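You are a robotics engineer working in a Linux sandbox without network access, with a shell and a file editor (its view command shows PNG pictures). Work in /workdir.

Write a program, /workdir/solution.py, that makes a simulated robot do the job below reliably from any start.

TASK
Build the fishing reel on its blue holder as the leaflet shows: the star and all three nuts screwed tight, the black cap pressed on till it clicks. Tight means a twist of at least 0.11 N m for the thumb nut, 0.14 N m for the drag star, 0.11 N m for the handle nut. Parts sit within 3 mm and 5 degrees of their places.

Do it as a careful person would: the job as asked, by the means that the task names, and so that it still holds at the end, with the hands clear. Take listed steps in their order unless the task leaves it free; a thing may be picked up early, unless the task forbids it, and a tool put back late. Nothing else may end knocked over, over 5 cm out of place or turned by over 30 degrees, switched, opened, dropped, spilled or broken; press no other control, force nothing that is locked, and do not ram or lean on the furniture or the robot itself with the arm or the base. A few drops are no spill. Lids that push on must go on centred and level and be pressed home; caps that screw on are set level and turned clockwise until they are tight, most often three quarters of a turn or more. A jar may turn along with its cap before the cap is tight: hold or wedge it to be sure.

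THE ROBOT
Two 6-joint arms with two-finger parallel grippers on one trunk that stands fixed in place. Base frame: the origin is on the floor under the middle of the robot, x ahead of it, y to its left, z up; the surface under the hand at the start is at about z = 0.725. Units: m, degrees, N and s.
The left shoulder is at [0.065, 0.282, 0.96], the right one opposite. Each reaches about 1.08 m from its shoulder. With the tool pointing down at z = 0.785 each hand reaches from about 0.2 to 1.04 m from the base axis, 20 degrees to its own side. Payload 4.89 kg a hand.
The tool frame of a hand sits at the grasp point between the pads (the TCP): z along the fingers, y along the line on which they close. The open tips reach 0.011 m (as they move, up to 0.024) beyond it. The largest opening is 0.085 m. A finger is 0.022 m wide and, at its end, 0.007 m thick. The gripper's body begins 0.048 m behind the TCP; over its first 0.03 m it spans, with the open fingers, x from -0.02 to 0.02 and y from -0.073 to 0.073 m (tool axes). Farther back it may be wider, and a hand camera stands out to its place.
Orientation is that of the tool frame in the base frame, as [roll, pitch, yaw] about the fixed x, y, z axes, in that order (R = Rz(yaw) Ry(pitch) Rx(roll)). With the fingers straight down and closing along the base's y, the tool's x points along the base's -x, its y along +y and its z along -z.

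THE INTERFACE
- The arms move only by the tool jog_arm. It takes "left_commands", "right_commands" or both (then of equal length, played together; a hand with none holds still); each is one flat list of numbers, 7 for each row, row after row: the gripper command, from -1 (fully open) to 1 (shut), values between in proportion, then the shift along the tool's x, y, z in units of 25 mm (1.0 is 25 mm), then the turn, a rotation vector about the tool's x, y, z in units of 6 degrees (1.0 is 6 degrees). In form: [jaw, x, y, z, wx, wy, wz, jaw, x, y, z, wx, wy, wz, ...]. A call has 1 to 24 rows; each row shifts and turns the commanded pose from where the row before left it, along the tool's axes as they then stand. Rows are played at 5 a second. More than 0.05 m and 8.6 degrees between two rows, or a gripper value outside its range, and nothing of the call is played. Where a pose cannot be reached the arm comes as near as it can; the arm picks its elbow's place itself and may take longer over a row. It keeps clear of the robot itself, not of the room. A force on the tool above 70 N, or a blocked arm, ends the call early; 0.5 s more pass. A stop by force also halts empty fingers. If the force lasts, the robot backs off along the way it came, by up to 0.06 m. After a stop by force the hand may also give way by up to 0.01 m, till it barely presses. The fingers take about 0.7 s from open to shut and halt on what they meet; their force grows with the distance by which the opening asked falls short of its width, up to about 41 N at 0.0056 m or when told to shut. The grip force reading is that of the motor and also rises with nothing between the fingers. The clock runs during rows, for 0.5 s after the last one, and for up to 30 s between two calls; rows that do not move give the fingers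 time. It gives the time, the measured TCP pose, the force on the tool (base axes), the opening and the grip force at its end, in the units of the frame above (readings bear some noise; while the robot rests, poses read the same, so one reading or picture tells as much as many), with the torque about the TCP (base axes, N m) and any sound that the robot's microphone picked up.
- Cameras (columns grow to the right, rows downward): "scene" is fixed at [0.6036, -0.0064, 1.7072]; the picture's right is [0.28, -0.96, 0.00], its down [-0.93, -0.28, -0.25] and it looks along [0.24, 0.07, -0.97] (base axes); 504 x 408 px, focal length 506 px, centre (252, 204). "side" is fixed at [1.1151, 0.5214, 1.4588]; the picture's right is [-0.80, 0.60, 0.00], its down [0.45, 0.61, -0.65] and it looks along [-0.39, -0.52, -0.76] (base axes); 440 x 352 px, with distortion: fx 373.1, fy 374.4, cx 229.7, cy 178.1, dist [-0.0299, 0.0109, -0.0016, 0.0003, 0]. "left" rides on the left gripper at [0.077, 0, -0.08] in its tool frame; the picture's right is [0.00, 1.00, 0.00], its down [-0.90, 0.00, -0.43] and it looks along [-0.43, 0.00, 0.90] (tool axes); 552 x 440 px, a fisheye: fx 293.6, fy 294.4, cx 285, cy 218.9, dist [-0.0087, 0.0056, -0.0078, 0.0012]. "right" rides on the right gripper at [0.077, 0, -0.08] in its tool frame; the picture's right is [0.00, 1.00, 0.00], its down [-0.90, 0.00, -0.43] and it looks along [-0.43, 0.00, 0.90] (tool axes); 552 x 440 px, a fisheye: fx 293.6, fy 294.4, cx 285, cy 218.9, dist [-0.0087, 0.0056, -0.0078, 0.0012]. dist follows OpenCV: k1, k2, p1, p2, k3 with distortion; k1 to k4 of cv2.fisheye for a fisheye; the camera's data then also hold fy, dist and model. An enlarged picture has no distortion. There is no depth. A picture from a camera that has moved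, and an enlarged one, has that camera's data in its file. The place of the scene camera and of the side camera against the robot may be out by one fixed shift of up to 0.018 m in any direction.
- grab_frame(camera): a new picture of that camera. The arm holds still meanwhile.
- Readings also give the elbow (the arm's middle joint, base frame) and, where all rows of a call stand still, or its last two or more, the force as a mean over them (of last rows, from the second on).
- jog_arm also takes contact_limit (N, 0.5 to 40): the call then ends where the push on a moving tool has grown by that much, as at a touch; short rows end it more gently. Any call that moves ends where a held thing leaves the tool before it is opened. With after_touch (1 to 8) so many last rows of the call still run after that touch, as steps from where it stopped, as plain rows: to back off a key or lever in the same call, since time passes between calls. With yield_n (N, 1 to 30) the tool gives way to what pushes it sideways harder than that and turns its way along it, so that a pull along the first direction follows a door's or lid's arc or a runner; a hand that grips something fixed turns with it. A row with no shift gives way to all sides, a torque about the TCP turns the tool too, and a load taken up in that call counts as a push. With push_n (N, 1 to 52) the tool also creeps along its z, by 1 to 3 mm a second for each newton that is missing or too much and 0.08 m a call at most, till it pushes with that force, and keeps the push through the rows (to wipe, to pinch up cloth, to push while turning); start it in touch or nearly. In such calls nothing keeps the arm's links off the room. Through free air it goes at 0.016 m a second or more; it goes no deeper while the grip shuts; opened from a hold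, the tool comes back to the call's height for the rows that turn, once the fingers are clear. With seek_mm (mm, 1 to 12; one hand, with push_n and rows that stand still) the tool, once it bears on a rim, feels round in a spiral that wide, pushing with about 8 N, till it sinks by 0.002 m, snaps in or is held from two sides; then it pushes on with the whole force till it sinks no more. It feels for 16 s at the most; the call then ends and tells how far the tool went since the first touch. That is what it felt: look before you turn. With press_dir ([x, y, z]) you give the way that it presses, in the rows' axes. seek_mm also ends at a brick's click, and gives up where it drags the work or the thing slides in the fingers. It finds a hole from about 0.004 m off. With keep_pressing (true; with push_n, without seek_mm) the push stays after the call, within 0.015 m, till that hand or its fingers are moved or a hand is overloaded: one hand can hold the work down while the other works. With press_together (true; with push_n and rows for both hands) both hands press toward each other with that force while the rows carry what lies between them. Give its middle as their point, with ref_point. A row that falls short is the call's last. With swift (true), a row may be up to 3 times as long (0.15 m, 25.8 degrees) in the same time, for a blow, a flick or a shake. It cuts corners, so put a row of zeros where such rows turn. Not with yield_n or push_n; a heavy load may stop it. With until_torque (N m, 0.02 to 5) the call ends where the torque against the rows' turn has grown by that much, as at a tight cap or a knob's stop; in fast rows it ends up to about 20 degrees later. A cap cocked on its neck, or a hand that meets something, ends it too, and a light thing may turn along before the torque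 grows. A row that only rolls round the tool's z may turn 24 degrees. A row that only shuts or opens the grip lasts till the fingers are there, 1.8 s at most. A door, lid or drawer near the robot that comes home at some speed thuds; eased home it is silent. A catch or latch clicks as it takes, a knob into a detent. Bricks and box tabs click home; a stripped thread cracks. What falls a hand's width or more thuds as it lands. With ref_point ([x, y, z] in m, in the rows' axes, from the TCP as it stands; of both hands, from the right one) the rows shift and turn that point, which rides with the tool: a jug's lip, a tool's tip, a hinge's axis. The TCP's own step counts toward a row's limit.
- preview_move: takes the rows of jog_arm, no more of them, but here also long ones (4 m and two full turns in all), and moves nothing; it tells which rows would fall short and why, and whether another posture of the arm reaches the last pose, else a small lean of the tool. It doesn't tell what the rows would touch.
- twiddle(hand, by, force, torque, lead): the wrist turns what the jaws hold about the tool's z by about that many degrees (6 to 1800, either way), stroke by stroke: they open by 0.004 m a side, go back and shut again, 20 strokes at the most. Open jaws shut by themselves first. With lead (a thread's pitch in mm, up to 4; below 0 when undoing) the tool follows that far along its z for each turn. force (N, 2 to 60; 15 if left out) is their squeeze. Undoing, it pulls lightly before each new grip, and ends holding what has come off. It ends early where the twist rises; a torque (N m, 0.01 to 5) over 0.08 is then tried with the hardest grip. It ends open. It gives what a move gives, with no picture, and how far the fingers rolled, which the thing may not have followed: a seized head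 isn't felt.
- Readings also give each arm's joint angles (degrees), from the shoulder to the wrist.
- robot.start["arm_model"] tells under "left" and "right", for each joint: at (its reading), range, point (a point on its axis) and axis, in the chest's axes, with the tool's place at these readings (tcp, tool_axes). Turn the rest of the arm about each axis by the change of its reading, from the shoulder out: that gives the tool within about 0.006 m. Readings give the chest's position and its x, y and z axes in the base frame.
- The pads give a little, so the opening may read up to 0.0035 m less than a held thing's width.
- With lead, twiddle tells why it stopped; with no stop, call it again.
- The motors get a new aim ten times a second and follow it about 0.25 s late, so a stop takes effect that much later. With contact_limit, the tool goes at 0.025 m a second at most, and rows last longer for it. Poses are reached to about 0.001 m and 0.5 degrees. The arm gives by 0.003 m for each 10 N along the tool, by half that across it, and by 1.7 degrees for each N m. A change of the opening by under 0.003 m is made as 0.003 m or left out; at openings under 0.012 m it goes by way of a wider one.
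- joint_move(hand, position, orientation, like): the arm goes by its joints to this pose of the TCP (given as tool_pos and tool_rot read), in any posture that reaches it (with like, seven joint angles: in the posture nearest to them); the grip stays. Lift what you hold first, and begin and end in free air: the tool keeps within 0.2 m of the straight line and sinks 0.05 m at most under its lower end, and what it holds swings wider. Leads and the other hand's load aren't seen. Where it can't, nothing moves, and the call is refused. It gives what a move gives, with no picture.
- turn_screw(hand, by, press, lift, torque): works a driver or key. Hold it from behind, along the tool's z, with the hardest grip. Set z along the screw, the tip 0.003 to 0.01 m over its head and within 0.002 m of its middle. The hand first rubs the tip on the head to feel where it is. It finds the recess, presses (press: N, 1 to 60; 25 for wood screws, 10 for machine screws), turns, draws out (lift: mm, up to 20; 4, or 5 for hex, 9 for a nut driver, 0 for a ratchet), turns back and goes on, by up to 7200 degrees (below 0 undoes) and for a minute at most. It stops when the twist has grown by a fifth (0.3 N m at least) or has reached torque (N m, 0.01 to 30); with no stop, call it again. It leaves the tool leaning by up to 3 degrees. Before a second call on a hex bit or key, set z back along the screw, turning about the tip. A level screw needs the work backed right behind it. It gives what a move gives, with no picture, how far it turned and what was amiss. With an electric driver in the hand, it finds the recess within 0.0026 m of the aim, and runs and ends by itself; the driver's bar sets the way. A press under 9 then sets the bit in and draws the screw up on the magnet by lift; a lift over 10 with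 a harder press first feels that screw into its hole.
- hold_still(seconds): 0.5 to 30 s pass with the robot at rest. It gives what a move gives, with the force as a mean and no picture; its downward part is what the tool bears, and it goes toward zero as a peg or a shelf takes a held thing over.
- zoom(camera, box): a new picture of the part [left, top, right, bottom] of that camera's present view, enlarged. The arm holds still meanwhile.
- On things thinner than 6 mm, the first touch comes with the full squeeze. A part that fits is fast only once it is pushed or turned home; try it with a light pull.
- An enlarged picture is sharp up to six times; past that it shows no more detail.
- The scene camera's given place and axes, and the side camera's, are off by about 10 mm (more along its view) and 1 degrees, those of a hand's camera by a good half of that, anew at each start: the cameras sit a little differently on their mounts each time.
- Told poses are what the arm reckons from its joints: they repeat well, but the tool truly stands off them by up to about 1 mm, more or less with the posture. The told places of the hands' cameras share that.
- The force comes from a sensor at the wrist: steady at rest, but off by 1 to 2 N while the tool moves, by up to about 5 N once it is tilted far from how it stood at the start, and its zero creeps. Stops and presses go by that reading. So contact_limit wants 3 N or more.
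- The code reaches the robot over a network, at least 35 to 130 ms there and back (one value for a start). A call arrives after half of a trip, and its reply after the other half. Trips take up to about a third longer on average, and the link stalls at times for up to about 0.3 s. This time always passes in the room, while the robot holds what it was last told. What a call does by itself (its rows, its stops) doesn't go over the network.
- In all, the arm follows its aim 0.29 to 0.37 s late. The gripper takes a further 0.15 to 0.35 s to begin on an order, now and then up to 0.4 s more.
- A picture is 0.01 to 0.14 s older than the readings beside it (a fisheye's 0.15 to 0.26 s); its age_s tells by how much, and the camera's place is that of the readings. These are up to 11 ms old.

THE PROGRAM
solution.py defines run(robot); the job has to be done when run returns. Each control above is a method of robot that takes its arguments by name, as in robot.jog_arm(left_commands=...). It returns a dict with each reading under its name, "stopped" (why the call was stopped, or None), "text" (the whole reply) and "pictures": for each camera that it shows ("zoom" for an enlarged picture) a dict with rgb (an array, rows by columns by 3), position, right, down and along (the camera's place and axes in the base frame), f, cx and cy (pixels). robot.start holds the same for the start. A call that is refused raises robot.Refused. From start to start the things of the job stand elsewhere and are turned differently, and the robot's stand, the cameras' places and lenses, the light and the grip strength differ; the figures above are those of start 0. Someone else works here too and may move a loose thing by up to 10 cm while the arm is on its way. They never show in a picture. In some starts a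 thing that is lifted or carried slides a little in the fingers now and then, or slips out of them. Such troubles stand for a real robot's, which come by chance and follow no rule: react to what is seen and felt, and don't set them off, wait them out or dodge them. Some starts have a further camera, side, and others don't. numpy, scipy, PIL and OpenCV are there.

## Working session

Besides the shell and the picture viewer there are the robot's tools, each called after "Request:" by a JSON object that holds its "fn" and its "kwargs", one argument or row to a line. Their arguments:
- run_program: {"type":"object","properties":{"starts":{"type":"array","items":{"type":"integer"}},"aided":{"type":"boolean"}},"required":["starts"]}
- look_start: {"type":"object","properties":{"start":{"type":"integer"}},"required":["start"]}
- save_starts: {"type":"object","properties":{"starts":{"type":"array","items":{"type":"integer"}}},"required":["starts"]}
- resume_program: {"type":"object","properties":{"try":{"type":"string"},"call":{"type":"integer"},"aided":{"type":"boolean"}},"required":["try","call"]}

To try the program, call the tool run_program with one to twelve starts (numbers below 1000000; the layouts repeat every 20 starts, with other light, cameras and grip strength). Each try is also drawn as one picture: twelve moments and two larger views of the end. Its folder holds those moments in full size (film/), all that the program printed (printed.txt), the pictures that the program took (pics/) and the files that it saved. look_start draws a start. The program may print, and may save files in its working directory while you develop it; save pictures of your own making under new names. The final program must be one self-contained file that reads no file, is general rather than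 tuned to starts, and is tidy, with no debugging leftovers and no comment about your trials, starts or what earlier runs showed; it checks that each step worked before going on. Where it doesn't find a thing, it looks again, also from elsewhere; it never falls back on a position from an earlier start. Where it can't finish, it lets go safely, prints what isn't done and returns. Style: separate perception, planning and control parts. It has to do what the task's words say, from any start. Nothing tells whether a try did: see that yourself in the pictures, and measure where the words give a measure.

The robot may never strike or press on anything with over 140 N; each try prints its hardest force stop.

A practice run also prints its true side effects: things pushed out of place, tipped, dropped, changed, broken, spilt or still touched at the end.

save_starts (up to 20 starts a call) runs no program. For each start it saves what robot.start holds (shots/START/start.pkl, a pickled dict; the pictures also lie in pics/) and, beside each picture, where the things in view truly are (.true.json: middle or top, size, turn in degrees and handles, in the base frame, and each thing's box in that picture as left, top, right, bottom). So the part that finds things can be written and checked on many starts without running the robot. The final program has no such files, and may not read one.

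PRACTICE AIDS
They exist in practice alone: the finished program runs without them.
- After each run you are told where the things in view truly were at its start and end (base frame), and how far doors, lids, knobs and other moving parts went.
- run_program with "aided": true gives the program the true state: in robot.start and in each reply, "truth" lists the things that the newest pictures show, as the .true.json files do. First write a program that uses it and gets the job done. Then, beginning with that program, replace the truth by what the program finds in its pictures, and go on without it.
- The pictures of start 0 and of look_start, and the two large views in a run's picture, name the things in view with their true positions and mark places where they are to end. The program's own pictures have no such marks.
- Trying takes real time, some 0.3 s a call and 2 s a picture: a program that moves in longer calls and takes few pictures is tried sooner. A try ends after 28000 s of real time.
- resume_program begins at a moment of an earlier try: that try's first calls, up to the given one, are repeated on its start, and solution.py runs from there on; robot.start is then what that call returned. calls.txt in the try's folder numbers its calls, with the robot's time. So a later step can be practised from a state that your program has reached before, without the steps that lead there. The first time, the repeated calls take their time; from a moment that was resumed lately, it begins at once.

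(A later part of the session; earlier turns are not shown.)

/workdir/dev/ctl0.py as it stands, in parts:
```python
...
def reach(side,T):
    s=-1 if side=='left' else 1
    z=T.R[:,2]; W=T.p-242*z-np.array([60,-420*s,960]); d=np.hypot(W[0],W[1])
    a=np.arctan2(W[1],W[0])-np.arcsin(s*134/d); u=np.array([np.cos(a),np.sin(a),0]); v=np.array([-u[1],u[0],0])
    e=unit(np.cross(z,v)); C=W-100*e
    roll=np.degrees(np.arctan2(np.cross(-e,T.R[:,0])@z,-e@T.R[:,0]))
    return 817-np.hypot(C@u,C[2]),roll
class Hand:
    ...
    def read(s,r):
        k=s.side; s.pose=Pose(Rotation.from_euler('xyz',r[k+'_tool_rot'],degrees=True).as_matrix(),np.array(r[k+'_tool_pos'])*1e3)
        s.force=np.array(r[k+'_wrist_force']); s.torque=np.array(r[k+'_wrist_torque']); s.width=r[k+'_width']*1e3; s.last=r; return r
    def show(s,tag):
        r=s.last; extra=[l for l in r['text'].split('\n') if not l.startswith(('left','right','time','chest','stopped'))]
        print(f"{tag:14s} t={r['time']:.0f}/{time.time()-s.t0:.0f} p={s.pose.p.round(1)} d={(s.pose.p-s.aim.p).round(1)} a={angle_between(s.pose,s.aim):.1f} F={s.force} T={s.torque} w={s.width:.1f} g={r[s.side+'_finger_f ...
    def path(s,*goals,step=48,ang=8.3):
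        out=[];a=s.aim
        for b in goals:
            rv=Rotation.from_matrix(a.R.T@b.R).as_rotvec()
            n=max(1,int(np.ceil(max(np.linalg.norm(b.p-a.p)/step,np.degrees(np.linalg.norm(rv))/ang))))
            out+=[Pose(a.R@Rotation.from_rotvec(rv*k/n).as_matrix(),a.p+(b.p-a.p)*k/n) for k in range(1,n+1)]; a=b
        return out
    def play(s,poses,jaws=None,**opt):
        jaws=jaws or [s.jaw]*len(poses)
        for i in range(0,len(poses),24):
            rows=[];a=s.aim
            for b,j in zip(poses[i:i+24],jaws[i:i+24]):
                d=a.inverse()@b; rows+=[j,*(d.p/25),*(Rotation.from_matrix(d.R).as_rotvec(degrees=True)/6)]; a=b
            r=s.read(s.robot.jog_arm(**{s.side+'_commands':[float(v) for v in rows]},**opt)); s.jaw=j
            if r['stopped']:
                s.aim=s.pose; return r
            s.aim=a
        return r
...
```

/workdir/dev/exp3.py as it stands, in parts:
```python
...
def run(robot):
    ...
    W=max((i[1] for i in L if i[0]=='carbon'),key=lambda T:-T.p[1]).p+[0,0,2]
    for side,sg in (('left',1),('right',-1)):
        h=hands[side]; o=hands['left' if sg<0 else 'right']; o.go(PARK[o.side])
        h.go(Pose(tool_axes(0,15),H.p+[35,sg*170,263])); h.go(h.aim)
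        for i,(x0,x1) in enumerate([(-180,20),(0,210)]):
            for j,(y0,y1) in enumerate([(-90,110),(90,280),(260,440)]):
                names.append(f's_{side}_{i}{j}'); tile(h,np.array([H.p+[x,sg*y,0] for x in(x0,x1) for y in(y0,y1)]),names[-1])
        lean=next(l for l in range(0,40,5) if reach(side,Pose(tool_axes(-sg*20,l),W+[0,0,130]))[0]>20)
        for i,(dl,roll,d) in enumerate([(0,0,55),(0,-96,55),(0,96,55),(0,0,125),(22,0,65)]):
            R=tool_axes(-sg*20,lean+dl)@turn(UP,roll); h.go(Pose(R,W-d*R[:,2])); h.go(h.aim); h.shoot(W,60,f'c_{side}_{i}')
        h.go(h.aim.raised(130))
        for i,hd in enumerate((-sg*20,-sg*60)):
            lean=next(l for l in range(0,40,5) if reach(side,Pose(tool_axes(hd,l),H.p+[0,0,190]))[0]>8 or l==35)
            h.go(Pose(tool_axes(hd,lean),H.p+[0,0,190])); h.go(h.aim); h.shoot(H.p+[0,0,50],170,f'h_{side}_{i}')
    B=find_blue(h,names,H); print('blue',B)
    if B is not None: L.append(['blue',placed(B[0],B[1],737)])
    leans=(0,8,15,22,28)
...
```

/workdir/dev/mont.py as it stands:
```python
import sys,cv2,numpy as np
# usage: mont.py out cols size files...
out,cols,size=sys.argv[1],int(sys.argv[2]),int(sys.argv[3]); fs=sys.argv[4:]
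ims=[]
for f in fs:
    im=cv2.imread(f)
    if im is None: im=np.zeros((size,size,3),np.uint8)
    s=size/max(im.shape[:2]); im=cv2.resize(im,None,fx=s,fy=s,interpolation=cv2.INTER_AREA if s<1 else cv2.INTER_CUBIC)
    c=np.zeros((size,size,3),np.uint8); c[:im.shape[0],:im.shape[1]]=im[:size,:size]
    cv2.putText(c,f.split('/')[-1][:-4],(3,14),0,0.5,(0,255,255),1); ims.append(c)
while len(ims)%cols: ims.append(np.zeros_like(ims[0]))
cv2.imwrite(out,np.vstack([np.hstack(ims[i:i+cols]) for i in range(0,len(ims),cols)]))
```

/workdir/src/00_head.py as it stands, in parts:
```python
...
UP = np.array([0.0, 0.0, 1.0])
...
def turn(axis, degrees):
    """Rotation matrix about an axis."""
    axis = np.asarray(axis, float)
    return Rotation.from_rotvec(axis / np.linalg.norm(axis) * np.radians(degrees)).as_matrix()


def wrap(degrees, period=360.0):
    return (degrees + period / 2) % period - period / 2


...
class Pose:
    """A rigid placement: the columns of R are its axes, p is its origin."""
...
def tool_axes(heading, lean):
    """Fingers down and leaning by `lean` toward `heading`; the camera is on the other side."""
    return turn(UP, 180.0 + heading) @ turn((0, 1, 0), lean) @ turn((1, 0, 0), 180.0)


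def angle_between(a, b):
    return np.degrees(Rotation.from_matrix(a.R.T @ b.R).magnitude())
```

Request:
{"fn": "run_program", "kwargs": {
  "starts": [4,6,9,12,13,18,19],
  "aided": true
}}

```text
start 4: the program ran to its end; ended at 25 s after 28 calls; force stops 0; side effects: none; picture: runs/011_start4/film.png
truly, at the start (base frame, m): braid spool middle [0.855, 0.225, 0.765], turned -90.0 degrees; drive plate middle [0.85, 0.341, 0.786], turned -90.0 degrees; pinion middle [0.666, -0.018, 0.744], turned 97.0 degrees; ratchet wheel middle [0.76, 0.28, 0.745], turned -90.0 degrees; main gear middle [0.76, 0.355, 0.747], turned -90.0 degrees; carbon washer middle [0.68, 0.37, 0.746], turned -90.0 degrees; steel washer middle [0.68, 0.246, 0.746], turned -90.0 degrees; carbon washer middle [0.68, 0.308, 0.746], turned -90.0 degrees; steel washer middle [0.68, 0.184, 0.746], turned -90.0 degrees; spacer sleeve middle [0.702, 0.128, 0.747], turned -38.0 degrees; side cover middle [0.874, -0.008, 0.757], turned -91.0 degrees; crank handle middle [0.751, -0.18, 0.751], turned 9.0 degrees; thumb nut middle [0.692, -0.058, 0.743], turned 173.0 degrees; thumb nut middle [0.72, 0.207, 0.743], turned -169.0 degrees; spool cap middle [0.709, -0.114, 0.744], turned -99.0 degrees; drag star middle [0.76, -0.105, 0.746], turned -90.0 degrees
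truly, at the end (base frame, m): braid spool middle [0.855, 0.225, 0.765], turned -90.0 degrees; drive plate middle [0.85, 0.341, 0.786], turned -90.0 degrees; pinion middle [0.666, -0.018, 0.744], turned 97.0 degrees; ratchet wheel middle [0.76, 0.28, 0.745], turned -90.0 degrees; main gear middle [0.76, 0.355, 0.747], turned -90.0 degrees; carbon washer middle [0.695, 0.348, 0.738], turned -79.0 degrees; steel washer middle [0.68, 0.246, 0.746], turned -90.0 degrees; carbon washer middle [0.68, 0.308, 0.746], turned -90.0 degrees; steel washer middle [0.68, 0.184, 0.746], turned -90.0 degrees; spacer sleeve middle [0.702, 0.128, 0.747], turned -38.0 degrees; side cover middle [0.874, -0.009, 0.757], turned -91.0 degrees; crank handle middle [0.751, -0.18, 0.751], turned 9.0 degrees; thumb nut middle [0.692, -0.058, 0.743], turned 173.0 degrees; thumb nut middle [0.72, 0.207, 0.743], turned -169.0 degrees; spool cap middle [0.709, -0.114, 0.744], turned -99.0 degrees; drag star middle [0.76, -0.105, 0.746], turned -90.0 degrees

start 6: the program ran to its end; ended at 25 s after 28 calls; force stops 0; side effects: none; picture: runs/011_start6/film.png
truly, at the start (base frame, m): braid spool middle [0.855, 0.125, 0.765], turned -90.0 degrees; drive plate middle [0.85, 0.241, 0.786], turned -90.0 degrees; pinion middle [0.759, 0.087, 0.744], turned -176.0 degrees; ratchet wheel middle [0.76, 0.18, 0.745], turned -90.0 degrees; main gear middle [0.76, 0.255, 0.747], turned -90.0 degrees; carbon washer middle [0.68, 0.27, 0.746], turned -90.0 degrees; steel washer middle [0.68, 0.146, 0.746], turned -90.0 degrees; carbon washer middle [0.68, 0.208, 0.746], turned -90.0 degrees; steel washer middle [0.68, 0.084, 0.746], turned -90.0 degrees; spacer sleeve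 middle [0.695, -0.015, 0.747], turned 31.0 degrees; side cover middle [0.838, -0.152, 0.757], turned 88.0 degrees; crank handle middle [0.871, -0.288, 0.751], turned 61.0 degrees; thumb nut middle [0.723, 0.113, 0.743], turned -168.0 degrees; thumb nut middle [0.698, -0.115, 0.743], turned -65.0 degrees; spool cap middle [0.769, -0.301, 0.744], turned -88.0 degrees; drag star middle [0.76, -0.205, 0.746], turned -90.0 degrees
truly, at the end (base frame, m): braid spool middle [0.855, 0.125, 0.765], turned -90.0 degrees; drive plate middle [0.85, 0.241, 0.786], turned -90.0 degrees; pinion middle [0.759, 0.087, 0.744], turned -176.0 degrees; ratchet wheel middle [0.76, 0.18, 0.745], turned -90.0 degrees; main gear middle [0.76, 0.255, 0.747], turned -90.0 degrees; carbon washer middle [0.68, 0.27, 0.746], turned -90.0 degrees; steel washer middle [0.684, 0.15, 0.748], turned -79.0 degrees; carbon washer middle [0.68, 0.208, 0.746], turned -90.0 degrees; steel washer middle [0.68, 0.084, 0.746], turned -90.0 degrees; spacer sleeve middle [0.695, -0.015, 0.747], turned 31.0 degrees; side cover middle [0.838, -0.152, 0.757], turned 88.0 degrees; crank handle middle [0.871, -0.288, 0.751], turned 61.0 degrees; thumb nut middle [0.723, 0.113, 0.743], turned -168.0 degrees; thumb nut middle [0.698, -0.115, 0.743], turned -65.0 degrees; spool cap middle [0.769, -0.301, 0.744], turned -88.0 degrees; drag star middle [0.76, -0.205, 0.746], turned -90.0 degrees

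start 9: the program ran to its end; ended at 27 s after 28 calls; force stops 0; side effects: none; picture: runs/011_start9/film.png
truly, at the start (base frame, m): braid spool middle [0.836, 0.134, 0.765], turned -14.0 degrees; drive plate middle [0.85, 0.241, 0.786], turned -90.0 degrees; pinion middle [0.713, 0.033, 0.744], turned 138.0 degrees; ratchet wheel middle [0.76, 0.18, 0.745], turned -90.0 degrees; main gear middle [0.76, 0.255, 0.747], turned -90.0 degrees; carbon washer middle [0.68, 0.27, 0.746], turned -90.0 degrees; steel washer middle [0.68, 0.146, 0.746], turned -90.0 degrees; carbon washer middle [0.68, 0.208, 0.746], turned -90.0 degrees; steel washer middle [0.68, 0.084, 0.746], turned -90.0 degrees; spacer sleeve middle [0.776, 0.128, 0.747], turned 96.0 degrees; side cover middle [0.848, -0.131, 0.757], turned -90.0 degrees; crank handle middle [0.771, -0.265, 0.751], turned -11.0 degrees; thumb nut middle [0.669, -0.015, 0.743], turned 83.0 degrees; thumb nut middle [0.885, -0.059, 0.743], turned -178.0 degrees; spool cap middle [0.895, -0.308, 0.744], turned 154.0 degrees; drag star middle [0.76, -0.205, 0.746], turned -90.0 degrees
truly, at the end (base frame, m): braid spool middle [0.836, 0.134, 0.765], turned -14.0 degrees; drive plate middle [0.85, 0.241, 0.786], turned -90.0 degrees; pinion middle [0.713, 0.033, 0.744], turned 138.0 degrees; ratchet wheel middle [0.76, 0.18, 0.745], turned -90.0 degrees; main gear middle [0.76, 0.255, 0.747], turned -90.0 degrees; carbon washer middle [0.68, 0.27, 0.746], turned -90.0 degrees; steel washer middle [0.687, 0.152, 0.747], turned -86.0 degrees; carbon washer middle [0.68, 0.208, 0.746], turned -90.0 degrees; steel washer middle [0.68, 0.084, 0.746], turned -90.0 degrees; spacer sleeve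 middle [0.776, 0.128, 0.747], turned 96.0 degrees; side cover middle [0.848, -0.132, 0.757], turned -90.0 degrees; crank handle middle [0.771, -0.265, 0.751], turned -11.0 degrees; thumb nut middle [0.669, -0.015, 0.743], turned 83.0 degrees; thumb nut middle [0.885, -0.059, 0.743], turned -178.0 degrees; spool cap middle [0.895, -0.308, 0.744], turned 154.0 degrees; drag star middle [0.76, -0.205, 0.746], turned -90.0 degrees

start 12: the program ran to its end; ended at 26 s after 28 calls; force stops 0; side effects: none; picture: runs/011_start12/film.png
truly, at the start (base frame, m): braid spool middle [0.855, 0.125, 0.765], turned -90.0 degrees; drive plate middle [0.85, 0.242, 0.786], turned -90.0 degrees; pinion middle [0.867, 0.039, 0.744], turned -161.0 degrees; ratchet wheel middle [0.76, 0.18, 0.745], turned -90.0 degrees; main gear middle [0.76, 0.255, 0.747], turned -90.0 degrees; carbon washer middle [0.68, 0.27, 0.746], turned -90.0 degrees; steel washer middle [0.68, 0.146, 0.746], turned -90.0 degrees; carbon washer middle [0.68, 0.208, 0.746], turned -90.0 degrees; steel washer middle [0.68, 0.084, 0.746], turned -90.0 degrees; spacer sleeve middle [0.701, -0.075, 0.747], turned 69.0 degrees; side cover middle [0.738, -0.306, 0.757], turned 124.0 degrees; crank handle middle [0.853, -0.186, 0.751], turned -105.0 degrees; thumb nut middle [0.663, -0.012, 0.743], turned -147.0 degrees; thumb nut middle [0.871, -0.013, 0.743], turned -116.0 degrees; spool cap middle [0.796, -0.145, 0.744], turned -172.0 degrees; drag star middle [0.76, -0.205, 0.746], turned -90.0 degrees
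truly, at the end (base frame, m): braid spool middle [0.855, 0.125, 0.765], turned -90.0 degrees; drive plate middle [0.85, 0.242, 0.786], turned -90.0 degrees; pinion middle [0.867, 0.039, 0.744], turned -161.0 degrees; ratchet wheel middle [0.76, 0.18, 0.745], turned -90.0 degrees; main gear middle [0.76, 0.255, 0.747], turned -90.0 degrees; carbon washer middle [0.68, 0.27, 0.746], turned -90.0 degrees; steel washer middle [0.686, 0.151, 0.747], turned -84.0 degrees; carbon washer middle [0.68, 0.208, 0.746], turned -90.0 degrees; steel washer middle [0.68, 0.084, 0.746], turned -90.0 degrees; spacer sleeve middle [0.701, -0.075, 0.747], turned 69.0 degrees; side cover middle [0.738, -0.306, 0.757], turned 124.0 degrees; crank handle middle [0.853, -0.186, 0.751], turned -105.0 degrees; thumb nut middle [0.663, -0.012, 0.743], turned -147.0 degrees; thumb nut middle [0.871, -0.013, 0.743], turned -116.0 degrees; spool cap middle [0.796, -0.145, 0.744], turned -172.0 degrees; drag star middle [0.76, -0.205, 0.746], turned -90.0 degrees

start 13: the program ran to its end; ended at 26 s after 28 calls; force stops 0; side effects: none; picture: runs/011_start13/film.png
truly, at the start (base frame, m): braid spool middle [0.835, 0.073, 0.765], turned -124.0 degrees; drive plate middle [0.85, 0.191, 0.786], turned -90.0 degrees; pinion middle [0.884, -0.133, 0.744], turned -21.0 degrees; ratchet wheel middle [0.76, 0.13, 0.745], turned -90.0 degrees; main gear middle [0.76, 0.205, 0.747], turned -90.0 degrees; carbon washer middle [0.68, 0.22, 0.746], turned -90.0 degrees; steel washer middle [0.68, 0.096, 0.746], turned -90.0 degrees; carbon washer middle [0.68, 0.158, 0.746], turned -90.0 degrees; steel washer middle [0.68, 0.034, 0.746], turned -90.0 degrees;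 spacer sleeve middle [0.687, -0.165, 0.747], turned -124.0 degrees; side cover middle [0.751, -0.359, 0.757], turned -11.0 degrees; crank handle middle [0.905, -0.347, 0.751], turned -160.0 degrees; thumb nut middle [0.713, -0.007, 0.743], turned 93.0 degrees; thumb nut middle [0.687, -0.097, 0.743], turned -107.0 degrees; spool cap middle [0.818, -0.178, 0.744], turned 146.0 degrees; drag star middle [0.76, -0.255, 0.746], turned -90.0 degrees
truly, at the end (base frame, m): braid spool middle [0.835, 0.073, 0.765], turned -124.0 degrees; drive plate middle [0.85, 0.191, 0.786], turned -90.0 degrees; pinion middle [0.884, -0.133, 0.744], turned -21.0 degrees; ratchet wheel middle [0.76, 0.13, 0.745], turned -90.0 degrees; main gear middle [0.76, 0.205, 0.747], turned -90.0 degrees; carbon washer middle [0.68, 0.22, 0.746], turned -90.0 degrees; steel washer middle [0.685, 0.1, 0.748], turned -80.0 degrees; carbon washer middle [0.68, 0.158, 0.746], turned -90.0 degrees; steel washer middle [0.68, 0.034, 0.746], turned -90.0 degrees; spacer sleeve middle [0.687, -0.165, 0.747], turned -124.0 degrees; side cover middle [0.751, -0.359, 0.757], turned -11.0 degrees; crank handle middle [0.905, -0.347, 0.751], turned -160.0 degrees; thumb nut middle [0.713, -0.007, 0.743], turned 93.0 degrees; thumb nut middle [0.687, -0.097, 0.743], turned -107.0 degrees; spool cap middle [0.818, -0.178, 0.744], turned 146.0 degrees; drag star middle [0.76, -0.255, 0.746], turned -90.0 degrees

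start 18: the program ran to its end; ended at 24 s after 28 calls; force stops 0; side effects: none; picture: runs/011_start18/film.png
truly, at the start (base frame, m): braid spool middle [0.825, 0.122, 0.765], turned 93.0 degrees; drive plate middle [0.85, 0.241, 0.786], turned -90.0 degrees; pinion middle [0.692, 0.021, 0.744], turned 8.0 degrees; ratchet wheel middle [0.76, 0.18, 0.745], turned -90.0 degrees; main gear middle [0.76, 0.255, 0.747], turned -90.0 degrees; carbon washer middle [0.68, 0.27, 0.746], turned -90.0 degrees; steel washer middle [0.68, 0.146, 0.746], turned -90.0 degrees; carbon washer middle [0.68, 0.208, 0.746], turned -90.0 degrees; steel washer middle [0.68, 0.084, 0.746], turned -90.0 degrees; spacer sleeve middle [0.721, -0.078, 0.747], turned -170.0 degrees; side cover middle [0.848, -0.131, 0.757], turned -90.0 degrees; crank handle middle [0.756, -0.309, 0.751], turned -146.0 degrees; thumb nut middle [0.733, 0.134, 0.743], turned -137.0 degrees; thumb nut middle [0.678, -0.088, 0.743], turned -90.0 degrees; spool cap middle [0.732, -0.151, 0.744], turned -126.0 degrees; drag star middle [0.76, -0.205, 0.746], turned -90.0 degrees
truly, at the end (base frame, m): braid spool middle [0.825, 0.122, 0.765], turned 93.0 degrees; drive plate middle [0.85, 0.241, 0.786], turned -90.0 degrees; pinion middle [0.692, 0.021, 0.744], turned 8.0 degrees; ratchet wheel middle [0.76, 0.18, 0.745], turned -90.0 degrees; main gear middle [0.76, 0.255, 0.747], turned -90.0 degrees; carbon washer middle [0.68, 0.27, 0.746], turned -90.0 degrees; steel washer middle [0.683, 0.144, 0.749], turned -107.0 degrees; carbon washer middle [0.68, 0.208, 0.746], turned -90.0 degrees; steel washer middle [0.68, 0.084, 0.746], turned -90.0 degrees; spacer sleeve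 middle [0.721, -0.078, 0.747], turned -170.0 degrees; side cover middle [0.848, -0.132, 0.757], turned -90.0 degrees; crank handle middle [0.756, -0.309, 0.751], turned -146.0 degrees; thumb nut middle [0.733, 0.134, 0.743], turned -137.0 degrees; thumb nut middle [0.678, -0.088, 0.743], turned -90.0 degrees; spool cap middle [0.732, -0.151, 0.744], turned -126.0 degrees; drag star middle [0.76, -0.205, 0.746], turned -90.0 degrees

start 19: the program ran to its end; ended at 26 s after 28 calls; force stops 0; side effects: none; picture: runs/011_start19/film.png
truly, at the start (base frame, m): braid spool middle [0.855, 0.175, 0.765], turned -90.0 degrees; drive plate middle [0.85, 0.291, 0.786], turned -90.0 degrees; pinion middle [0.876, 0.077, 0.744], turned 170.0 degrees; ratchet wheel middle [0.76, 0.23, 0.745], turned -90.0 degrees; main gear middle [0.76, 0.305, 0.747], turned -90.0 degrees; carbon washer middle [0.68, 0.32, 0.746], turned -90.0 degrees; steel washer middle [0.68, 0.196, 0.746], turned -90.0 degrees; carbon washer middle [0.68, 0.258, 0.746], turned -90.0 degrees; steel washer middle [0.68, 0.134, 0.746], turned -90.0 degrees; spacer sleeve middle [0.752, -0.037, 0.747], turned 166.0 degrees; side cover middle [0.869, -0.076, 0.757], turned 150.0 degrees; crank handle middle [0.775, -0.253, 0.751], turned 33.0 degrees; thumb nut middle [0.796, 0.183, 0.743], turned 1.0 degrees; thumb nut middle [0.694, -0.025, 0.743], turned -178.0 degrees; spool cap middle [0.889, -0.262, 0.744], turned -55.0 degrees; drag star middle [0.76, -0.155, 0.746], turned -90.0 degrees
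truly, at the end (base frame, m): braid spool middle [0.855, 0.175, 0.765], turned -90.0 degrees; drive plate middle [0.85, 0.291, 0.786], turned -90.0 degrees; pinion middle [0.876, 0.077, 0.744], turned 170.0 degrees; ratchet wheel middle [0.76, 0.23, 0.745], turned -90.0 degrees; main gear middle [0.76, 0.305, 0.747], turned -90.0 degrees; carbon washer middle [0.68, 0.32, 0.746], turned -90.0 degrees; steel washer middle [0.682, 0.198, 0.749], turned -80.0 degrees; carbon washer middle [0.68, 0.258, 0.746], turned -90.0 degrees; steel washer middle [0.68, 0.134, 0.746], turned -90.0 degrees; spacer sleeve middle [0.752, -0.037, 0.747], turned 166.0 degrees; side cover middle [0.869, -0.076, 0.757], turned 150.0 degrees; crank handle middle [0.775, -0.253, 0.751], turned 33.0 degrees; thumb nut middle [0.796, 0.183, 0.743], turned 1.0 degrees; thumb nut middle [0.694, -0.025, 0.743], turned -178.0 degrees; spool cap middle [0.889, -0.262, 0.744], turned -55.0 degrees; drag star middle [0.76, -0.155, 0.746], turned -90.0 degrees
```

```bash
cd /workdir; cat runs/011_start9/printed.txt | cut -c1-260 | head -30; cat runs/011_start9/calls.txt | cut -c1-200 | head -40; ls runs/011_start9
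```

```text
variant 0
Traceback (most recent call last):
  File "/workdir/dev/exp3.py", line 120, in run
    try: _run(robot)
         ~~~~^^^^^^^
  File "/workdir/dev/exp3.py", line 69, in run
    h.go(Pose(tool_axes(hd,lean),H.p+[0,0,190])); h.go(h.aim); h.shoot(H.p+[0,0,50],170,f'h_{side}_{i}')
                                                               ~~~~~~~^^^^^^^^^^^^^^^^^^^^^^^^^^^^^^^^^^
  File "/workdir/dev/ctl0.py", line 63, in shoot
    z=s.robot.zoom(camera=s.side,box=[int(max(u[0]-h,0)),int(max(u[1]-h,0)),int(min(u[0]+h,552)),int(min(u[1]+h,440))]); p=z['pictures']['zoom']
Refused: 568 is not a number from 0 to 552



                                                                                                                                                                                                                                                                    
1 2.1 s jog_arm
2 4.3 s jog_arm
3 5.2 s jog_arm
4 5.3 s zoom
5 5.4 s zoom
6 5.5 s zoom
7 5.6 s zoom
8 5.7 s zoom
9 5.8 s zoom
10 7.7 s jog_arm
11 8.5 s jog_arm
12 8.6 s zoom
13 11.7 s jog_arm
14 12.6 s jog_arm
15 12.7 s zoom
16 15.8 s jog_arm
17 16.6 s jog_arm
18 16.7 s zoom
19 17.6 s jog_arm
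20 18.5 s jog_arm
21 18.6 s zoom
22 19.9 s jog_arm
23 20.8 s jog_arm
24 20.8 s zoom
25 22.3 s jog_arm
26 25.0 s jog_arm
27 26.8 s jog_arm
c_left_0.pkl
c_left_0.png
c_left_1.pkl
c_left_1.png
c_left_2.pkl
c_left_2.png
c_left_3.pkl
c_left_3.png
c_left_4.pkl
c_left_4.png
calls.txt
film
film.png
pics
printed.txt
s_left_00.pkl
s_left_00.png
s_left_01.pkl
s_left_01.png
s_left_02.pkl
s_left_02.png
s_left_10.pkl
s_left_10.png
s_left_11.pkl
s_left_11.png
s_left_12.pkl
s_left_12.png
solution.py
```

View /workdir/runs/011_start9/film.png

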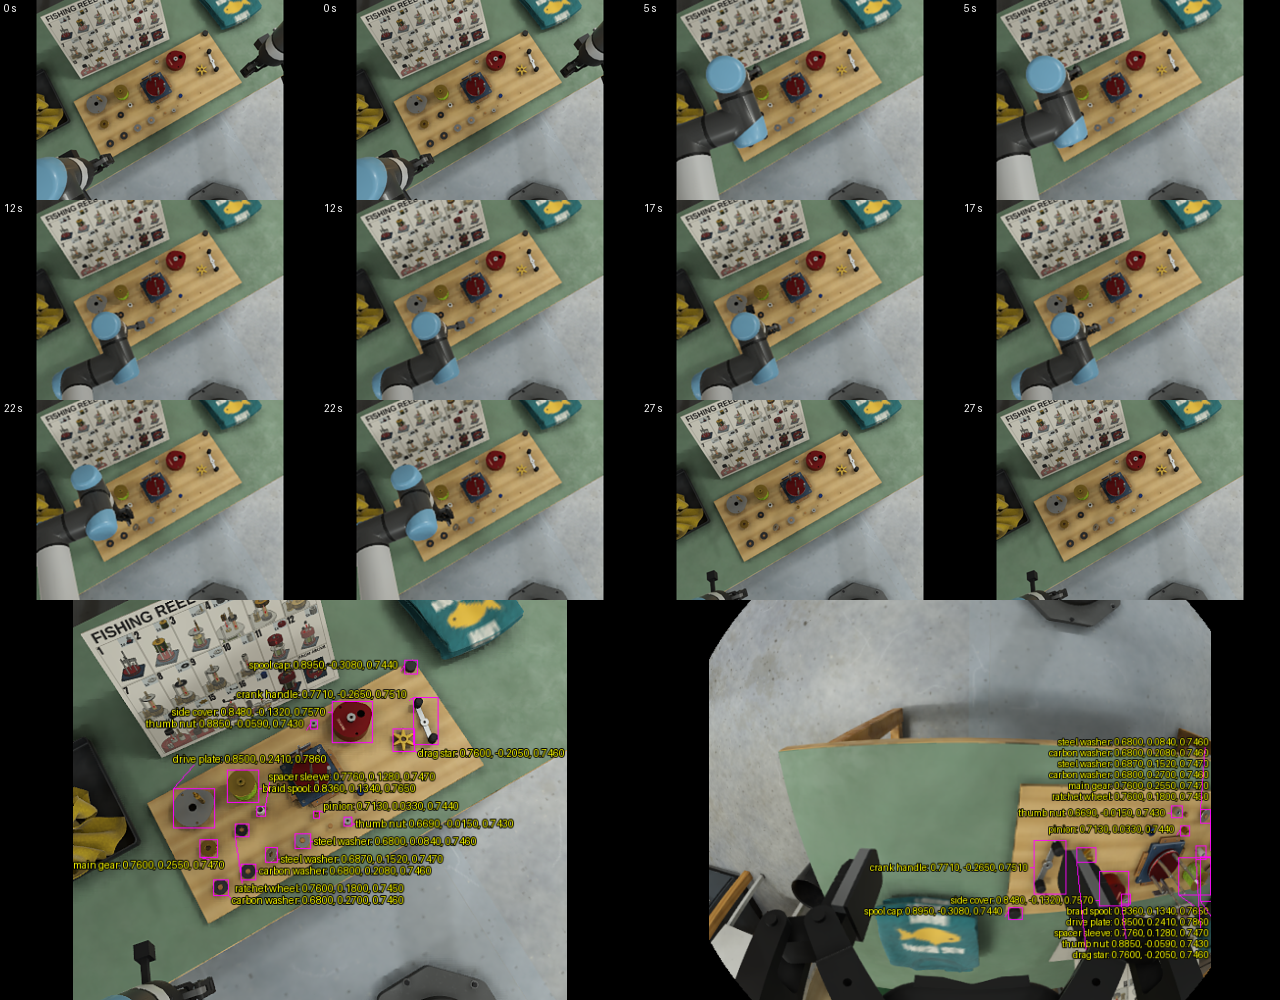

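```bash
cd /workdir; python dev/mont.py tmp/m.png 4 380 runs/011_start9/c_left_*.png runs/011_start9/s_left_*.png; python - <<'E'
import pickle,numpy as np
for i in range(5):
    d=pickle.load(open(f'/workdir/runs/011_start9/c_left_{i}.pkl','rb')); print(d['p'],d['R'][:,2].round(2))
E
```

```text
[679.9 207.8 801.8] [-0. -0. -1.]
[680.  207.7 801.9] [-0.  0. -1.]
[679.8 209.1 801.5] [-0. -0. -1.]
[680.5 210.2 801.5] [-0. -0. -1.]
[702.  207.3 750.9] [-0.37  0.07 -0.93]
```

```bash
cd /workdir; python - <<'E'
s=open('dev/ctl0.py').read()
old=s[s.index("    def path(s,*goals"):s.index("    def play(")]
new='''    def path(s,*goals,step=48,ang=8.3):
        out=[];a=s.aim
        for b in goals:
            q=Rotation.from_matrix(b.R@a.R.T).as_quat(); psi0=wrap(np.degrees(2*np.arctan2(q[2],q[3]))); best=None
            for psi in ([psi0] if abs(psi0)<20 else [psi0,psi0-360*np.sign(psi0)]):
                rv=Rotation.from_matrix(a.R.T@turn(UP,-psi)@b.R).as_rotvec()
                n=max(1,int(np.ceil(max(np.linalg.norm(b.p-a.p)/step,np.hypot(np.degrees(np.linalg.norm(rv)),psi)/ang))))
                P=[Pose(turn(UP,psi*k/n)@a.R@Rotation.from_rotvec(rv*k/n).as_matrix(),a.p+(b.p-a.p)*k/n) for k in range(1,n+1)]
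                worst=max(abs(reach(s.side,p)[1]) for p in P)
                if best is None or (best[0]>165 and worst<best[0]): best=(worst,P)
            out+=best[1]; a=b
        return out
'''
s=s.replace(old,new)
s=s.replace("            s.aim=a\n        return r","            s.aim=a\n            if (np.linalg.norm(s.pose.p-a.p)>12 and 'push_n' not in opt) or angle_between(s.pose,a)>4: print('MISMATCH',s.pose.p-a.p,angle_between(s.pose,a),r['text'][:300].replace('\\n','|'),[l for l in r['text'].split('\\n') if not l.startswith(('left','right'))]); s.aim=s.pose; return r\n        return r")
s=s.replace("box=[int(max(u[0]-h,0)),int(max(u[1]-h,0)),int(min(u[0]+h,552)),int(min(u[1]+h,440))]","box=[int(np.clip(u[0]-h,0,500)),int(np.clip(u[1]-h,0,400)),int(np.clip(u[0]+h,40,552)),int(np.clip(u[1]+h,40,440))]")
open('dev/ctl0.py','w').write(s)
s=open('dev/exp3.py').read()
s=s.replace("[(0,0,55),(0,-96,55),(0,96,55),(0,0,125),(22,0,65)]","[(0,0,65),(0,-90,65),(0,0,125),(0,90,65),(22,0,75)]")
open('dev/exp3.py','w').write(s)
E
cat > /tmp/t.py <<'E'
import sys; sys.path.insert(0,'/workdir/dev')
from exp3 import *
st=pickle.load(open('/workdir/shots/9/start.pkl','rb'))
class R: start=st
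h=Hand(R,'left'); W=np.array([680,208,746.])
for dl,roll,d in [(0,0,65),(0,-90,65),(0,0,125),(0,90,65),(0,-90,65)]:
    Rr=tool_axes(-20,dl)@turn(UP,roll); T=Pose(Rr,W-d*Rr[:,2]); P=h.path(T); print(len(P),[round(reach('left',p)[1]) for p in P]); h.aim=T
E
python /tmp/t.py
```

```text
7 [3, 4, 6, 8, 9, 11, 13]
11 [5, -3, -12, -20, -28, -36, -44, -53, -61, -69, -77]
11 [-69, -61, -53, -44, -36, -28, -20, -12, -3, 5, 13]
11 [21, 29, 37, 46, 54, 62, 70, 78, 87, 95, 103]
22 [95, 87, 78, 70, 62, 54, 46, 37, 29, 21, 13, 5, -3, -12, -20, -28, -36, -44, -53, -61, -69, -77]
```

Request:
{"fn": "run_program", "kwargs": {
  "starts": [4,6,9,12,13,18,19],
  "aided": true
}}

```text
start 4: the program ran to its end; ended at 101 s after 91 calls; force stops 0; side effects: reel plate is still touched; picture: runs/012_start4/film.png
truly, at the start (base frame, m): braid spool middle [0.855, 0.225, 0.765], turned -90.0 degrees; drive plate middle [0.85, 0.341, 0.786], turned -90.0 degrees; pinion middle [0.666, -0.018, 0.744], turned 97.0 degrees; ratchet wheel middle [0.76, 0.28, 0.745], turned -90.0 degrees; main gear middle [0.76, 0.355, 0.747], turned -90.0 degrees; carbon washer middle [0.68, 0.37, 0.746], turned -90.0 degrees; steel washer middle [0.68, 0.246, 0.746], turned -90.0 degrees; carbon washer middle [0.68, 0.308, 0.746], turned -90.0 degrees; steel washer middle [0.68, 0.184, 0.746], turned -90.0 degrees; spacer sleeve middle [0.702, 0.128, 0.747], turned -38.0 degrees; side cover middle [0.874, -0.008, 0.757], turned -91.0 degrees; crank handle middle [0.751, -0.18, 0.751], turned 9.0 degrees; thumb nut middle [0.692, -0.058, 0.743], turned 173.0 degrees; thumb nut middle [0.72, 0.207, 0.743], turned -169.0 degrees; spool cap middle [0.709, -0.114, 0.744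], turned -99.0 degrees; drag star middle [0.76, -0.105, 0.746], turned -90.0 degrees
truly, at the end (base frame, m): braid spool middle [0.79, 0.1, 0.789], turned -90.0 degrees; drive plate middle [0.79, 0.097, 0.901], turned -90.0 degrees; pinion middle [0.666, -0.018, 0.744], turned 97.0 degrees; ratchet wheel middle [0.76, 0.28, 0.745], turned -90.0 degrees; main gear middle [0.76, 0.355, 0.747], turned -90.0 degrees; carbon washer middle [0.68, 0.37, 0.746], turned -90.0 degrees; steel washer middle [0.68, 0.246, 0.746], turned -90.0 degrees; carbon washer middle [0.68, 0.308, 0.746], turned -90.0 degrees; steel washer middle [0.68, 0.184, 0.746], turned -90.0 degrees; spacer sleeve middle [0.702, 0.128, 0.747], turned -38.0 degrees; side cover middle [0.874, -0.008, 0.757], turned -91.0 degrees; crank handle middle [0.751, -0.18, 0.751], turned 9.0 degrees; thumb nut middle [0.692, -0.058, 0.743], turned 173.0 degrees; thumb nut middle [0.72, 0.207, 0.743], turned -169.0 degrees; spool cap middle [0.709, -0.114, 0.744], turned -99.0 degrees; drag star middle [0.76, -0.105, 0.746], turned -90.0 degrees

start 6: the program ran to its end; ended at 82 s after 75 calls; force stops 0; side effects: reel spool is still touched; picture: runs/012_start6/film.png
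truly, at the start (base frame, m): braid spool middle [0.855, 0.125, 0.765], turned -90.0 degrees; drive plate middle [0.85, 0.241, 0.786], turned -90.0 degrees; pinion middle [0.759, 0.087, 0.744], turned -176.0 degrees; ratchet wheel middle [0.76, 0.18, 0.745], turned -90.0 degrees; main gear middle [0.76, 0.255, 0.747], turned -90.0 degrees; carbon washer middle [0.68, 0.27, 0.746], turned -90.0 degrees; steel washer middle [0.68, 0.146, 0.746], turned -90.0 degrees; carbon washer middle [0.68, 0.208, 0.746], turned -90.0 degrees; steel washer middle [0.68, 0.084, 0.746], turned -90.0 degrees; spacer sleeve middle [0.695, -0.015, 0.747], turned 31.0 degrees; side cover middle [0.838, -0.152, 0.757], turned 88.0 degrees; crank handle middle [0.871, -0.288, 0.751], turned 61.0 degrees; thumb nut middle [0.723, 0.113, 0.743], turned -168.0 degrees; thumb nut middle [0.698, -0.115, 0.743], turned -65.0 degrees; spool cap middle [0.769, -0.301, 0.744], turned -88.0 degrees; drag star middle [0.76, -0.205, 0.746], turned -90.0 degrees
truly, at the end (base frame, m): braid spool middle [0.79, 0.0, 0.877], turned -80.0 degrees; drive plate middle [0.85, 0.241, 0.786], turned -90.0 degrees; pinion middle [0.759, 0.087, 0.744], turned -176.0 degrees; ratchet wheel middle [0.76, 0.18, 0.745], turned -90.0 degrees; main gear middle [0.76, 0.255, 0.747], turned -90.0 degrees; carbon washer middle [0.68, 0.27, 0.746], turned -90.0 degrees; steel washer middle [0.68, 0.146, 0.746], turned -90.0 degrees; carbon washer middle [0.68, 0.208, 0.746], turned -90.0 degrees; steel washer middle [0.68, 0.084, 0.746], turned -90.0 degrees; spacer sleeve middle [0.695, -0.015, 0.747], turned 31.0 degrees; side cover middle [0.838, -0.152, 0.757], turned 88.0 degrees; crank handle middle [0.871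, -0.288, 0.751], turned 61.0 degrees; thumb nut middle [0.723, 0.113, 0.743], turned -168.0 degrees; thumb nut middle [0.698, -0.115, 0.743], turned -65.0 degrees; spool cap middle [0.769, -0.301, 0.744], turned -88.0 degrees; drag star middle [0.76, -0.205, 0.746], turned -90.0 degrees

start 9: the program ran to its end; ended at 215 s after 177 calls; force stops 0; side effects: reel washer1 is still touched; picture: runs/012_start9/film.png
truly, at the start (base frame, m): braid spool middle [0.836, 0.134, 0.765], turned -14.0 degrees; drive plate middle [0.85, 0.241, 0.786], turned -90.0 degrees; pinion middle [0.713, 0.033, 0.744], turned 138.0 degrees; ratchet wheel middle [0.76, 0.18, 0.745], turned -90.0 degrees; main gear middle [0.76, 0.255, 0.747], turned -90.0 degrees; carbon washer middle [0.68, 0.27, 0.746], turned -90.0 degrees; steel washer middle [0.68, 0.146, 0.746], turned -90.0 degrees; carbon washer middle [0.68, 0.208, 0.746], turned -90.0 degrees; steel washer middle [0.68, 0.084, 0.746], turned -90.0 degrees; spacer sleeve middle [0.776, 0.128, 0.747], turned 96.0 degrees; side cover middle [0.848, -0.131, 0.757], turned -90.0 degrees; crank handle middle [0.771, -0.265, 0.751], turned -11.0 degrees; thumb nut middle [0.669, -0.015, 0.743], turned 83.0 degrees; thumb nut middle [0.885, -0.059, 0.743], turned -178.0 degrees; spool cap middle [0.895, -0.308, 0.744], turned 154.0 degrees; drag star middle [0.76, -0.205, 0.746], turned -90.0 degrees
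truly, at the end (base frame, m): braid spool middle [0.79, 0.0, 0.789], turned -6.0 degrees; drive plate middle [0.789, -0.003, 0.848], turned -90.0 degrees; pinion middle [0.79, 0.001, 0.824], turned 56.0 degrees; ratchet wheel middle [0.789, -0.024, 0.816], turned -55.0 degrees; main gear middle [0.789, -0.024, 0.825], turned -150.0 degrees; carbon washer middle [0.789, -0.024, 0.831], turned -150.0 degrees; steel washer middle [0.79, -0.025, 0.897], turned -130.0 degrees; carbon washer middle [0.68, 0.208, 0.746], turned -90.0 degrees; steel washer middle [0.68, 0.084, 0.746], turned -90.0 degrees; spacer sleeve middle [0.776, 0.128, 0.747], turned 96.0 degrees; side cover middle [0.848, -0.132, 0.757], turned -90.0 degrees; crank handle middle [0.771, -0.265, 0.751], turned -11.0 degrees; thumb nut middle [0.669, -0.015, 0.743], turned 83.0 degrees; thumb nut middle [0.885, -0.059, 0.743], turned -178.0 degrees; spool cap middle [0.895, -0.308, 0.744], turned 154.0 degrees; drag star middle [0.76, -0.205, 0.746], turned -90.0 degrees

start 12: the program ran to its end; ended at 89 s after 75 calls; force stops 0; side effects: reel spool is still touched; picture: runs/012_start12/film.png
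truly, at the start (base frame, m): braid spool middle [0.855, 0.125, 0.765], turned -90.0 degrees; drive plate middle [0.85, 0.242, 0.786], turned -90.0 degrees; pinion middle [0.867, 0.039, 0.744], turned -161.0 degrees; ratchet wheel middle [0.76, 0.18, 0.745], turned -90.0 degrees; main gear middle [0.76, 0.255, 0.747], turned -90.0 degrees; carbon washer middle [0.68, 0.27, 0.746], turned -90.0 degrees; steel washer middle [0.68, 0.146, 0.746], turned -90.0 degrees; carbon washer middle [0.68, 0.208, 0.746], turned -90.0 degrees; steel washer middle [0.68, 0.084, 0.746], turned -90.0 degrees; spacer sleeve middle [0.701, -0.075, 0.747], turned 69.0 degrees; side cover middle [0.738, -0.306, 0.757], turned 124.0 degrees; crank handle middle [0.853, -0.186, 0.751], turned -105.0 degrees; thumb nut middle [0.663, -0.012, 0.743], turned -147.0 degrees; thumb nut middle [0.871, -0.013, 0.743], turned -116.0 degrees; spool cap middle [0.796, -0.145, 0.744], turned -172.0 degrees; drag star middle [0.76, -0.205, 0.746], turned -90.0 degrees
truly, at the end (base frame, m): braid spool middle [0.79, -0.001, 0.877], turned -80.0 degrees; drive plate middle [0.85, 0.242, 0.786], turned -90.0 degrees; pinion middle [0.867, 0.039, 0.744], turned -161.0 degrees; ratchet wheel middle [0.76, 0.18, 0.745], turned -90.0 degrees; main gear middle [0.76, 0.255, 0.747], turned -90.0 degrees; carbon washer middle [0.68, 0.27, 0.746], turned -90.0 degrees; steel washer middle [0.68, 0.146, 0.746], turned -90.0 degrees; carbon washer middle [0.68, 0.208, 0.746], turned -90.0 degrees; steel washer middle [0.68, 0.084, 0.746], turned -90.0 degrees; spacer sleeve middle [0.701, -0.075, 0.747], turned 69.0 degrees; side cover middle [0.738, -0.306, 0.757], turned 124.0 degrees; crank handle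 middle [0.853, -0.186, 0.751], turned -105.0 degrees; thumb nut middle [0.663, -0.012, 0.743], turned -147.0 degrees; thumb nut middle [0.871, -0.013, 0.743], turned -116.0 degrees; spool cap middle [0.796, -0.145, 0.744], turned -172.0 degrees; drag star middle [0.76, -0.205, 0.746], turned -90.0 degrees

start 13: the program ran to its end; ended at 87 s after 75 calls; force stops 0; side effects: reel spool is still touched; picture: runs/012_start13/film.png
truly, at the start (base frame, m): braid spool middle [0.835, 0.073, 0.765], turned -124.0 degrees; drive plate middle [0.85, 0.191, 0.786], turned -90.0 degrees; pinion middle [0.884, -0.133, 0.744], turned -21.0 degrees; ratchet wheel middle [0.76, 0.13, 0.745], turned -90.0 degrees; main gear middle [0.76, 0.205, 0.747], turned -90.0 degrees; carbon washer middle [0.68, 0.22, 0.746], turned -90.0 degrees; steel washer middle [0.68, 0.096, 0.746], turned -90.0 degrees; carbon washer middle [0.68, 0.158, 0.746], turned -90.0 degrees; steel washer middle [0.68, 0.034, 0.746], turned -90.0 degrees; spacer sleeve middle [0.687, -0.165, 0.747], turned -124.0 degrees; side cover middle [0.751, -0.359, 0.757], turned -11.0 degrees; crank handle middle [0.905, -0.347, 0.751], turned -160.0 degrees; thumb nut middle [0.713, -0.007, 0.743], turned 93.0 degrees; thumb nut middle [0.687, -0.097, 0.743], turned -107.0 degrees; spool cap middle [0.818, -0.178, 0.744], turned 146.0 degrees; drag star middle [0.76, -0.255, 0.746], turned -90.0 degrees
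truly, at the end (base frame, m): braid spool middle [0.79, -0.051, 0.877], turned -104.0 degrees; drive plate middle [0.85, 0.191, 0.786], turned -90.0 degrees; pinion middle [0.884, -0.133, 0.744], turned -21.0 degrees; ratchet wheel middle [0.76, 0.13, 0.745], turned -90.0 degrees; main gear middle [0.76, 0.205, 0.747], turned -90.0 degrees; carbon washer middle [0.68, 0.22, 0.746], turned -90.0 degrees; steel washer middle [0.68, 0.096, 0.746], turned -90.0 degrees; carbon washer middle [0.68, 0.158, 0.746], turned -90.0 degrees; steel washer middle [0.68, 0.034, 0.746], turned -90.0 degrees; spacer sleeve middle [0.687, -0.165, 0.747], turned -124.0 degrees; side cover middle [0.751, -0.359, 0.757], turned -11.0 degrees; crank handle middle [0.905, -0.347, 0.751], turned -160.0 degrees; thumb nut middle [0.713, -0.007, 0.743], turned 93.0 degrees; thumb nut middle [0.687, -0.097, 0.743], turned -107.0 degrees; spool cap middle [0.818, -0.178, 0.744], turned 146.0 degrees; drag star middle [0.76, -0.255, 0.746], turned -90.0 degrees

start 18: the program ran to its end; ended at 91 s after 81 calls; force stops 0; side effects: reel spool is still touched; picture: runs/012_start18/film.png
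truly, at the start (base frame, m): braid spool middle [0.825, 0.122, 0.765], turned 93.0 degrees; drive plate middle [0.85, 0.241, 0.786], turned -90.0 degrees; pinion middle [0.692, 0.021, 0.744], turned 8.0 degrees; ratchet wheel middle [0.76, 0.18, 0.745], turned -90.0 degrees; main gear middle [0.76, 0.255, 0.747], turned -90.0 degrees; carbon washer middle [0.68, 0.27, 0.746], turned -90.0 degrees; steel washer middle [0.68, 0.146, 0.746], turned -90.0 degrees; carbon washer middle [0.68, 0.208, 0.746], turned -90.0 degrees; steel washer middle [0.68, 0.084, 0.746], turned -90.0 degrees; spacer sleeve middle [0.721, -0.078, 0.747], turned -170.0 degrees; side cover middle [0.848, -0.131, 0.757], turned -90.0 degrees; crank handle middle [0.756, -0.309, 0.751], turned -146.0 degrees; thumb nut middle [0.733, 0.134, 0.743], turned -137.0 degrees; thumb nut middle [0.678, -0.088, 0.743], turned -90.0 degrees; spool cap middle [0.732, -0.151, 0.744], turned -126.0 degrees; drag star middle [0.76, -0.205, 0.746], turned -90.0 degrees
truly, at the end (base frame, m): braid spool middle [0.79, 0.0, 0.789], turned 105.0 degrees; drive plate middle [0.85, 0.241, 0.786], turned -90.0 degrees; pinion middle [0.692, 0.021, 0.744], turned 8.0 degrees; ratchet wheel middle [0.76, 0.18, 0.745], turned -90.0 degrees; main gear middle [0.76, 0.255, 0.747], turned -90.0 degrees; carbon washer middle [0.68, 0.27, 0.746], turned -90.0 degrees; steel washer middle [0.68, 0.146, 0.746], turned -90.0 degrees; carbon washer middle [0.68, 0.208, 0.746], turned -90.0 degrees; steel washer middle [0.68, 0.084, 0.746], turned -90.0 degrees; spacer sleeve middle [0.721, -0.078, 0.747], turned -170.0 degrees; side cover middle [0.848, -0.132, 0.757], turned -90.0 degrees; crank handle middle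 [0.756, -0.309, 0.751], turned -146.0 degrees; thumb nut middle [0.733, 0.134, 0.743], turned -137.0 degrees; thumb nut middle [0.678, -0.088, 0.743], turned -90.0 degrees; spool cap middle [0.732, -0.151, 0.744], turned -126.0 degrees; drag star middle [0.76, -0.205, 0.746], turned -90.0 degrees

start 19: the program ran to its end; ended at 84 s after 75 calls; force stops 0; side effects: reel spool is still touched; picture: runs/012_start19/film.png
truly, at the start (base frame, m): braid spool middle [0.855, 0.175, 0.765], turned -90.0 degrees; drive plate middle [0.85, 0.291, 0.786], turned -90.0 degrees; pinion middle [0.876, 0.077, 0.744], turned 170.0 degrees; ratchet wheel middle [0.76, 0.23, 0.745], turned -90.0 degrees; main gear middle [0.76, 0.305, 0.747], turned -90.0 degrees; carbon washer middle [0.68, 0.32, 0.746], turned -90.0 degrees; steel washer middle [0.68, 0.196, 0.746], turned -90.0 degrees; carbon washer middle [0.68, 0.258, 0.746], turned -90.0 degrees; steel washer middle [0.68, 0.134, 0.746], turned -90.0 degrees; spacer sleeve middle [0.752, -0.037, 0.747], turned 166.0 degrees; side cover middle [0.869, -0.076, 0.757], turned 150.0 degrees; crank handle middle [0.775, -0.253, 0.751], turned 33.0 degrees; thumb nut middle [0.796, 0.183, 0.743], turned 1.0 degrees; thumb nut middle [0.694, -0.025, 0.743], turned -178.0 degrees; spool cap middle [0.889, -0.262, 0.744], turned -55.0 degrees; drag star middle [0.76, -0.155, 0.746], turned -90.0 degrees
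truly, at the end (base frame, m): braid spool middle [0.79, 0.05, 0.877], turned -80.0 degrees; drive plate middle [0.85, 0.291, 0.786], turned -90.0 degrees; pinion middle [0.876, 0.077, 0.744], turned 170.0 degrees; ratchet wheel middle [0.76, 0.23, 0.745], turned -90.0 degrees; main gear middle [0.76, 0.305, 0.747], turned -90.0 degrees; carbon washer middle [0.68, 0.32, 0.746], turned -90.0 degrees; steel washer middle [0.68, 0.196, 0.746], turned -90.0 degrees; carbon washer middle [0.68, 0.258, 0.746], turned -90.0 degrees; steel washer middle [0.68, 0.134, 0.746], turned -90.0 degrees; spacer sleeve middle [0.752, -0.037, 0.747], turned 166.0 degrees; side cover middle [0.869, -0.076, 0.757], turned 150.0 degrees; crank handle middle [0.775, -0.253, 0.751], turned 33.0 degrees; thumb nut middle [0.796, 0.183, 0.743], turned 1.0 degrees; thumb nut middle [0.694, -0.025, 0.743], turned -178.0 degrees; spool cap middle [0.889, -0.262, 0.744], turned -55.0 degrees; drag star middle [0.76, -0.155, 0.746], turned -90.0 degrees
```

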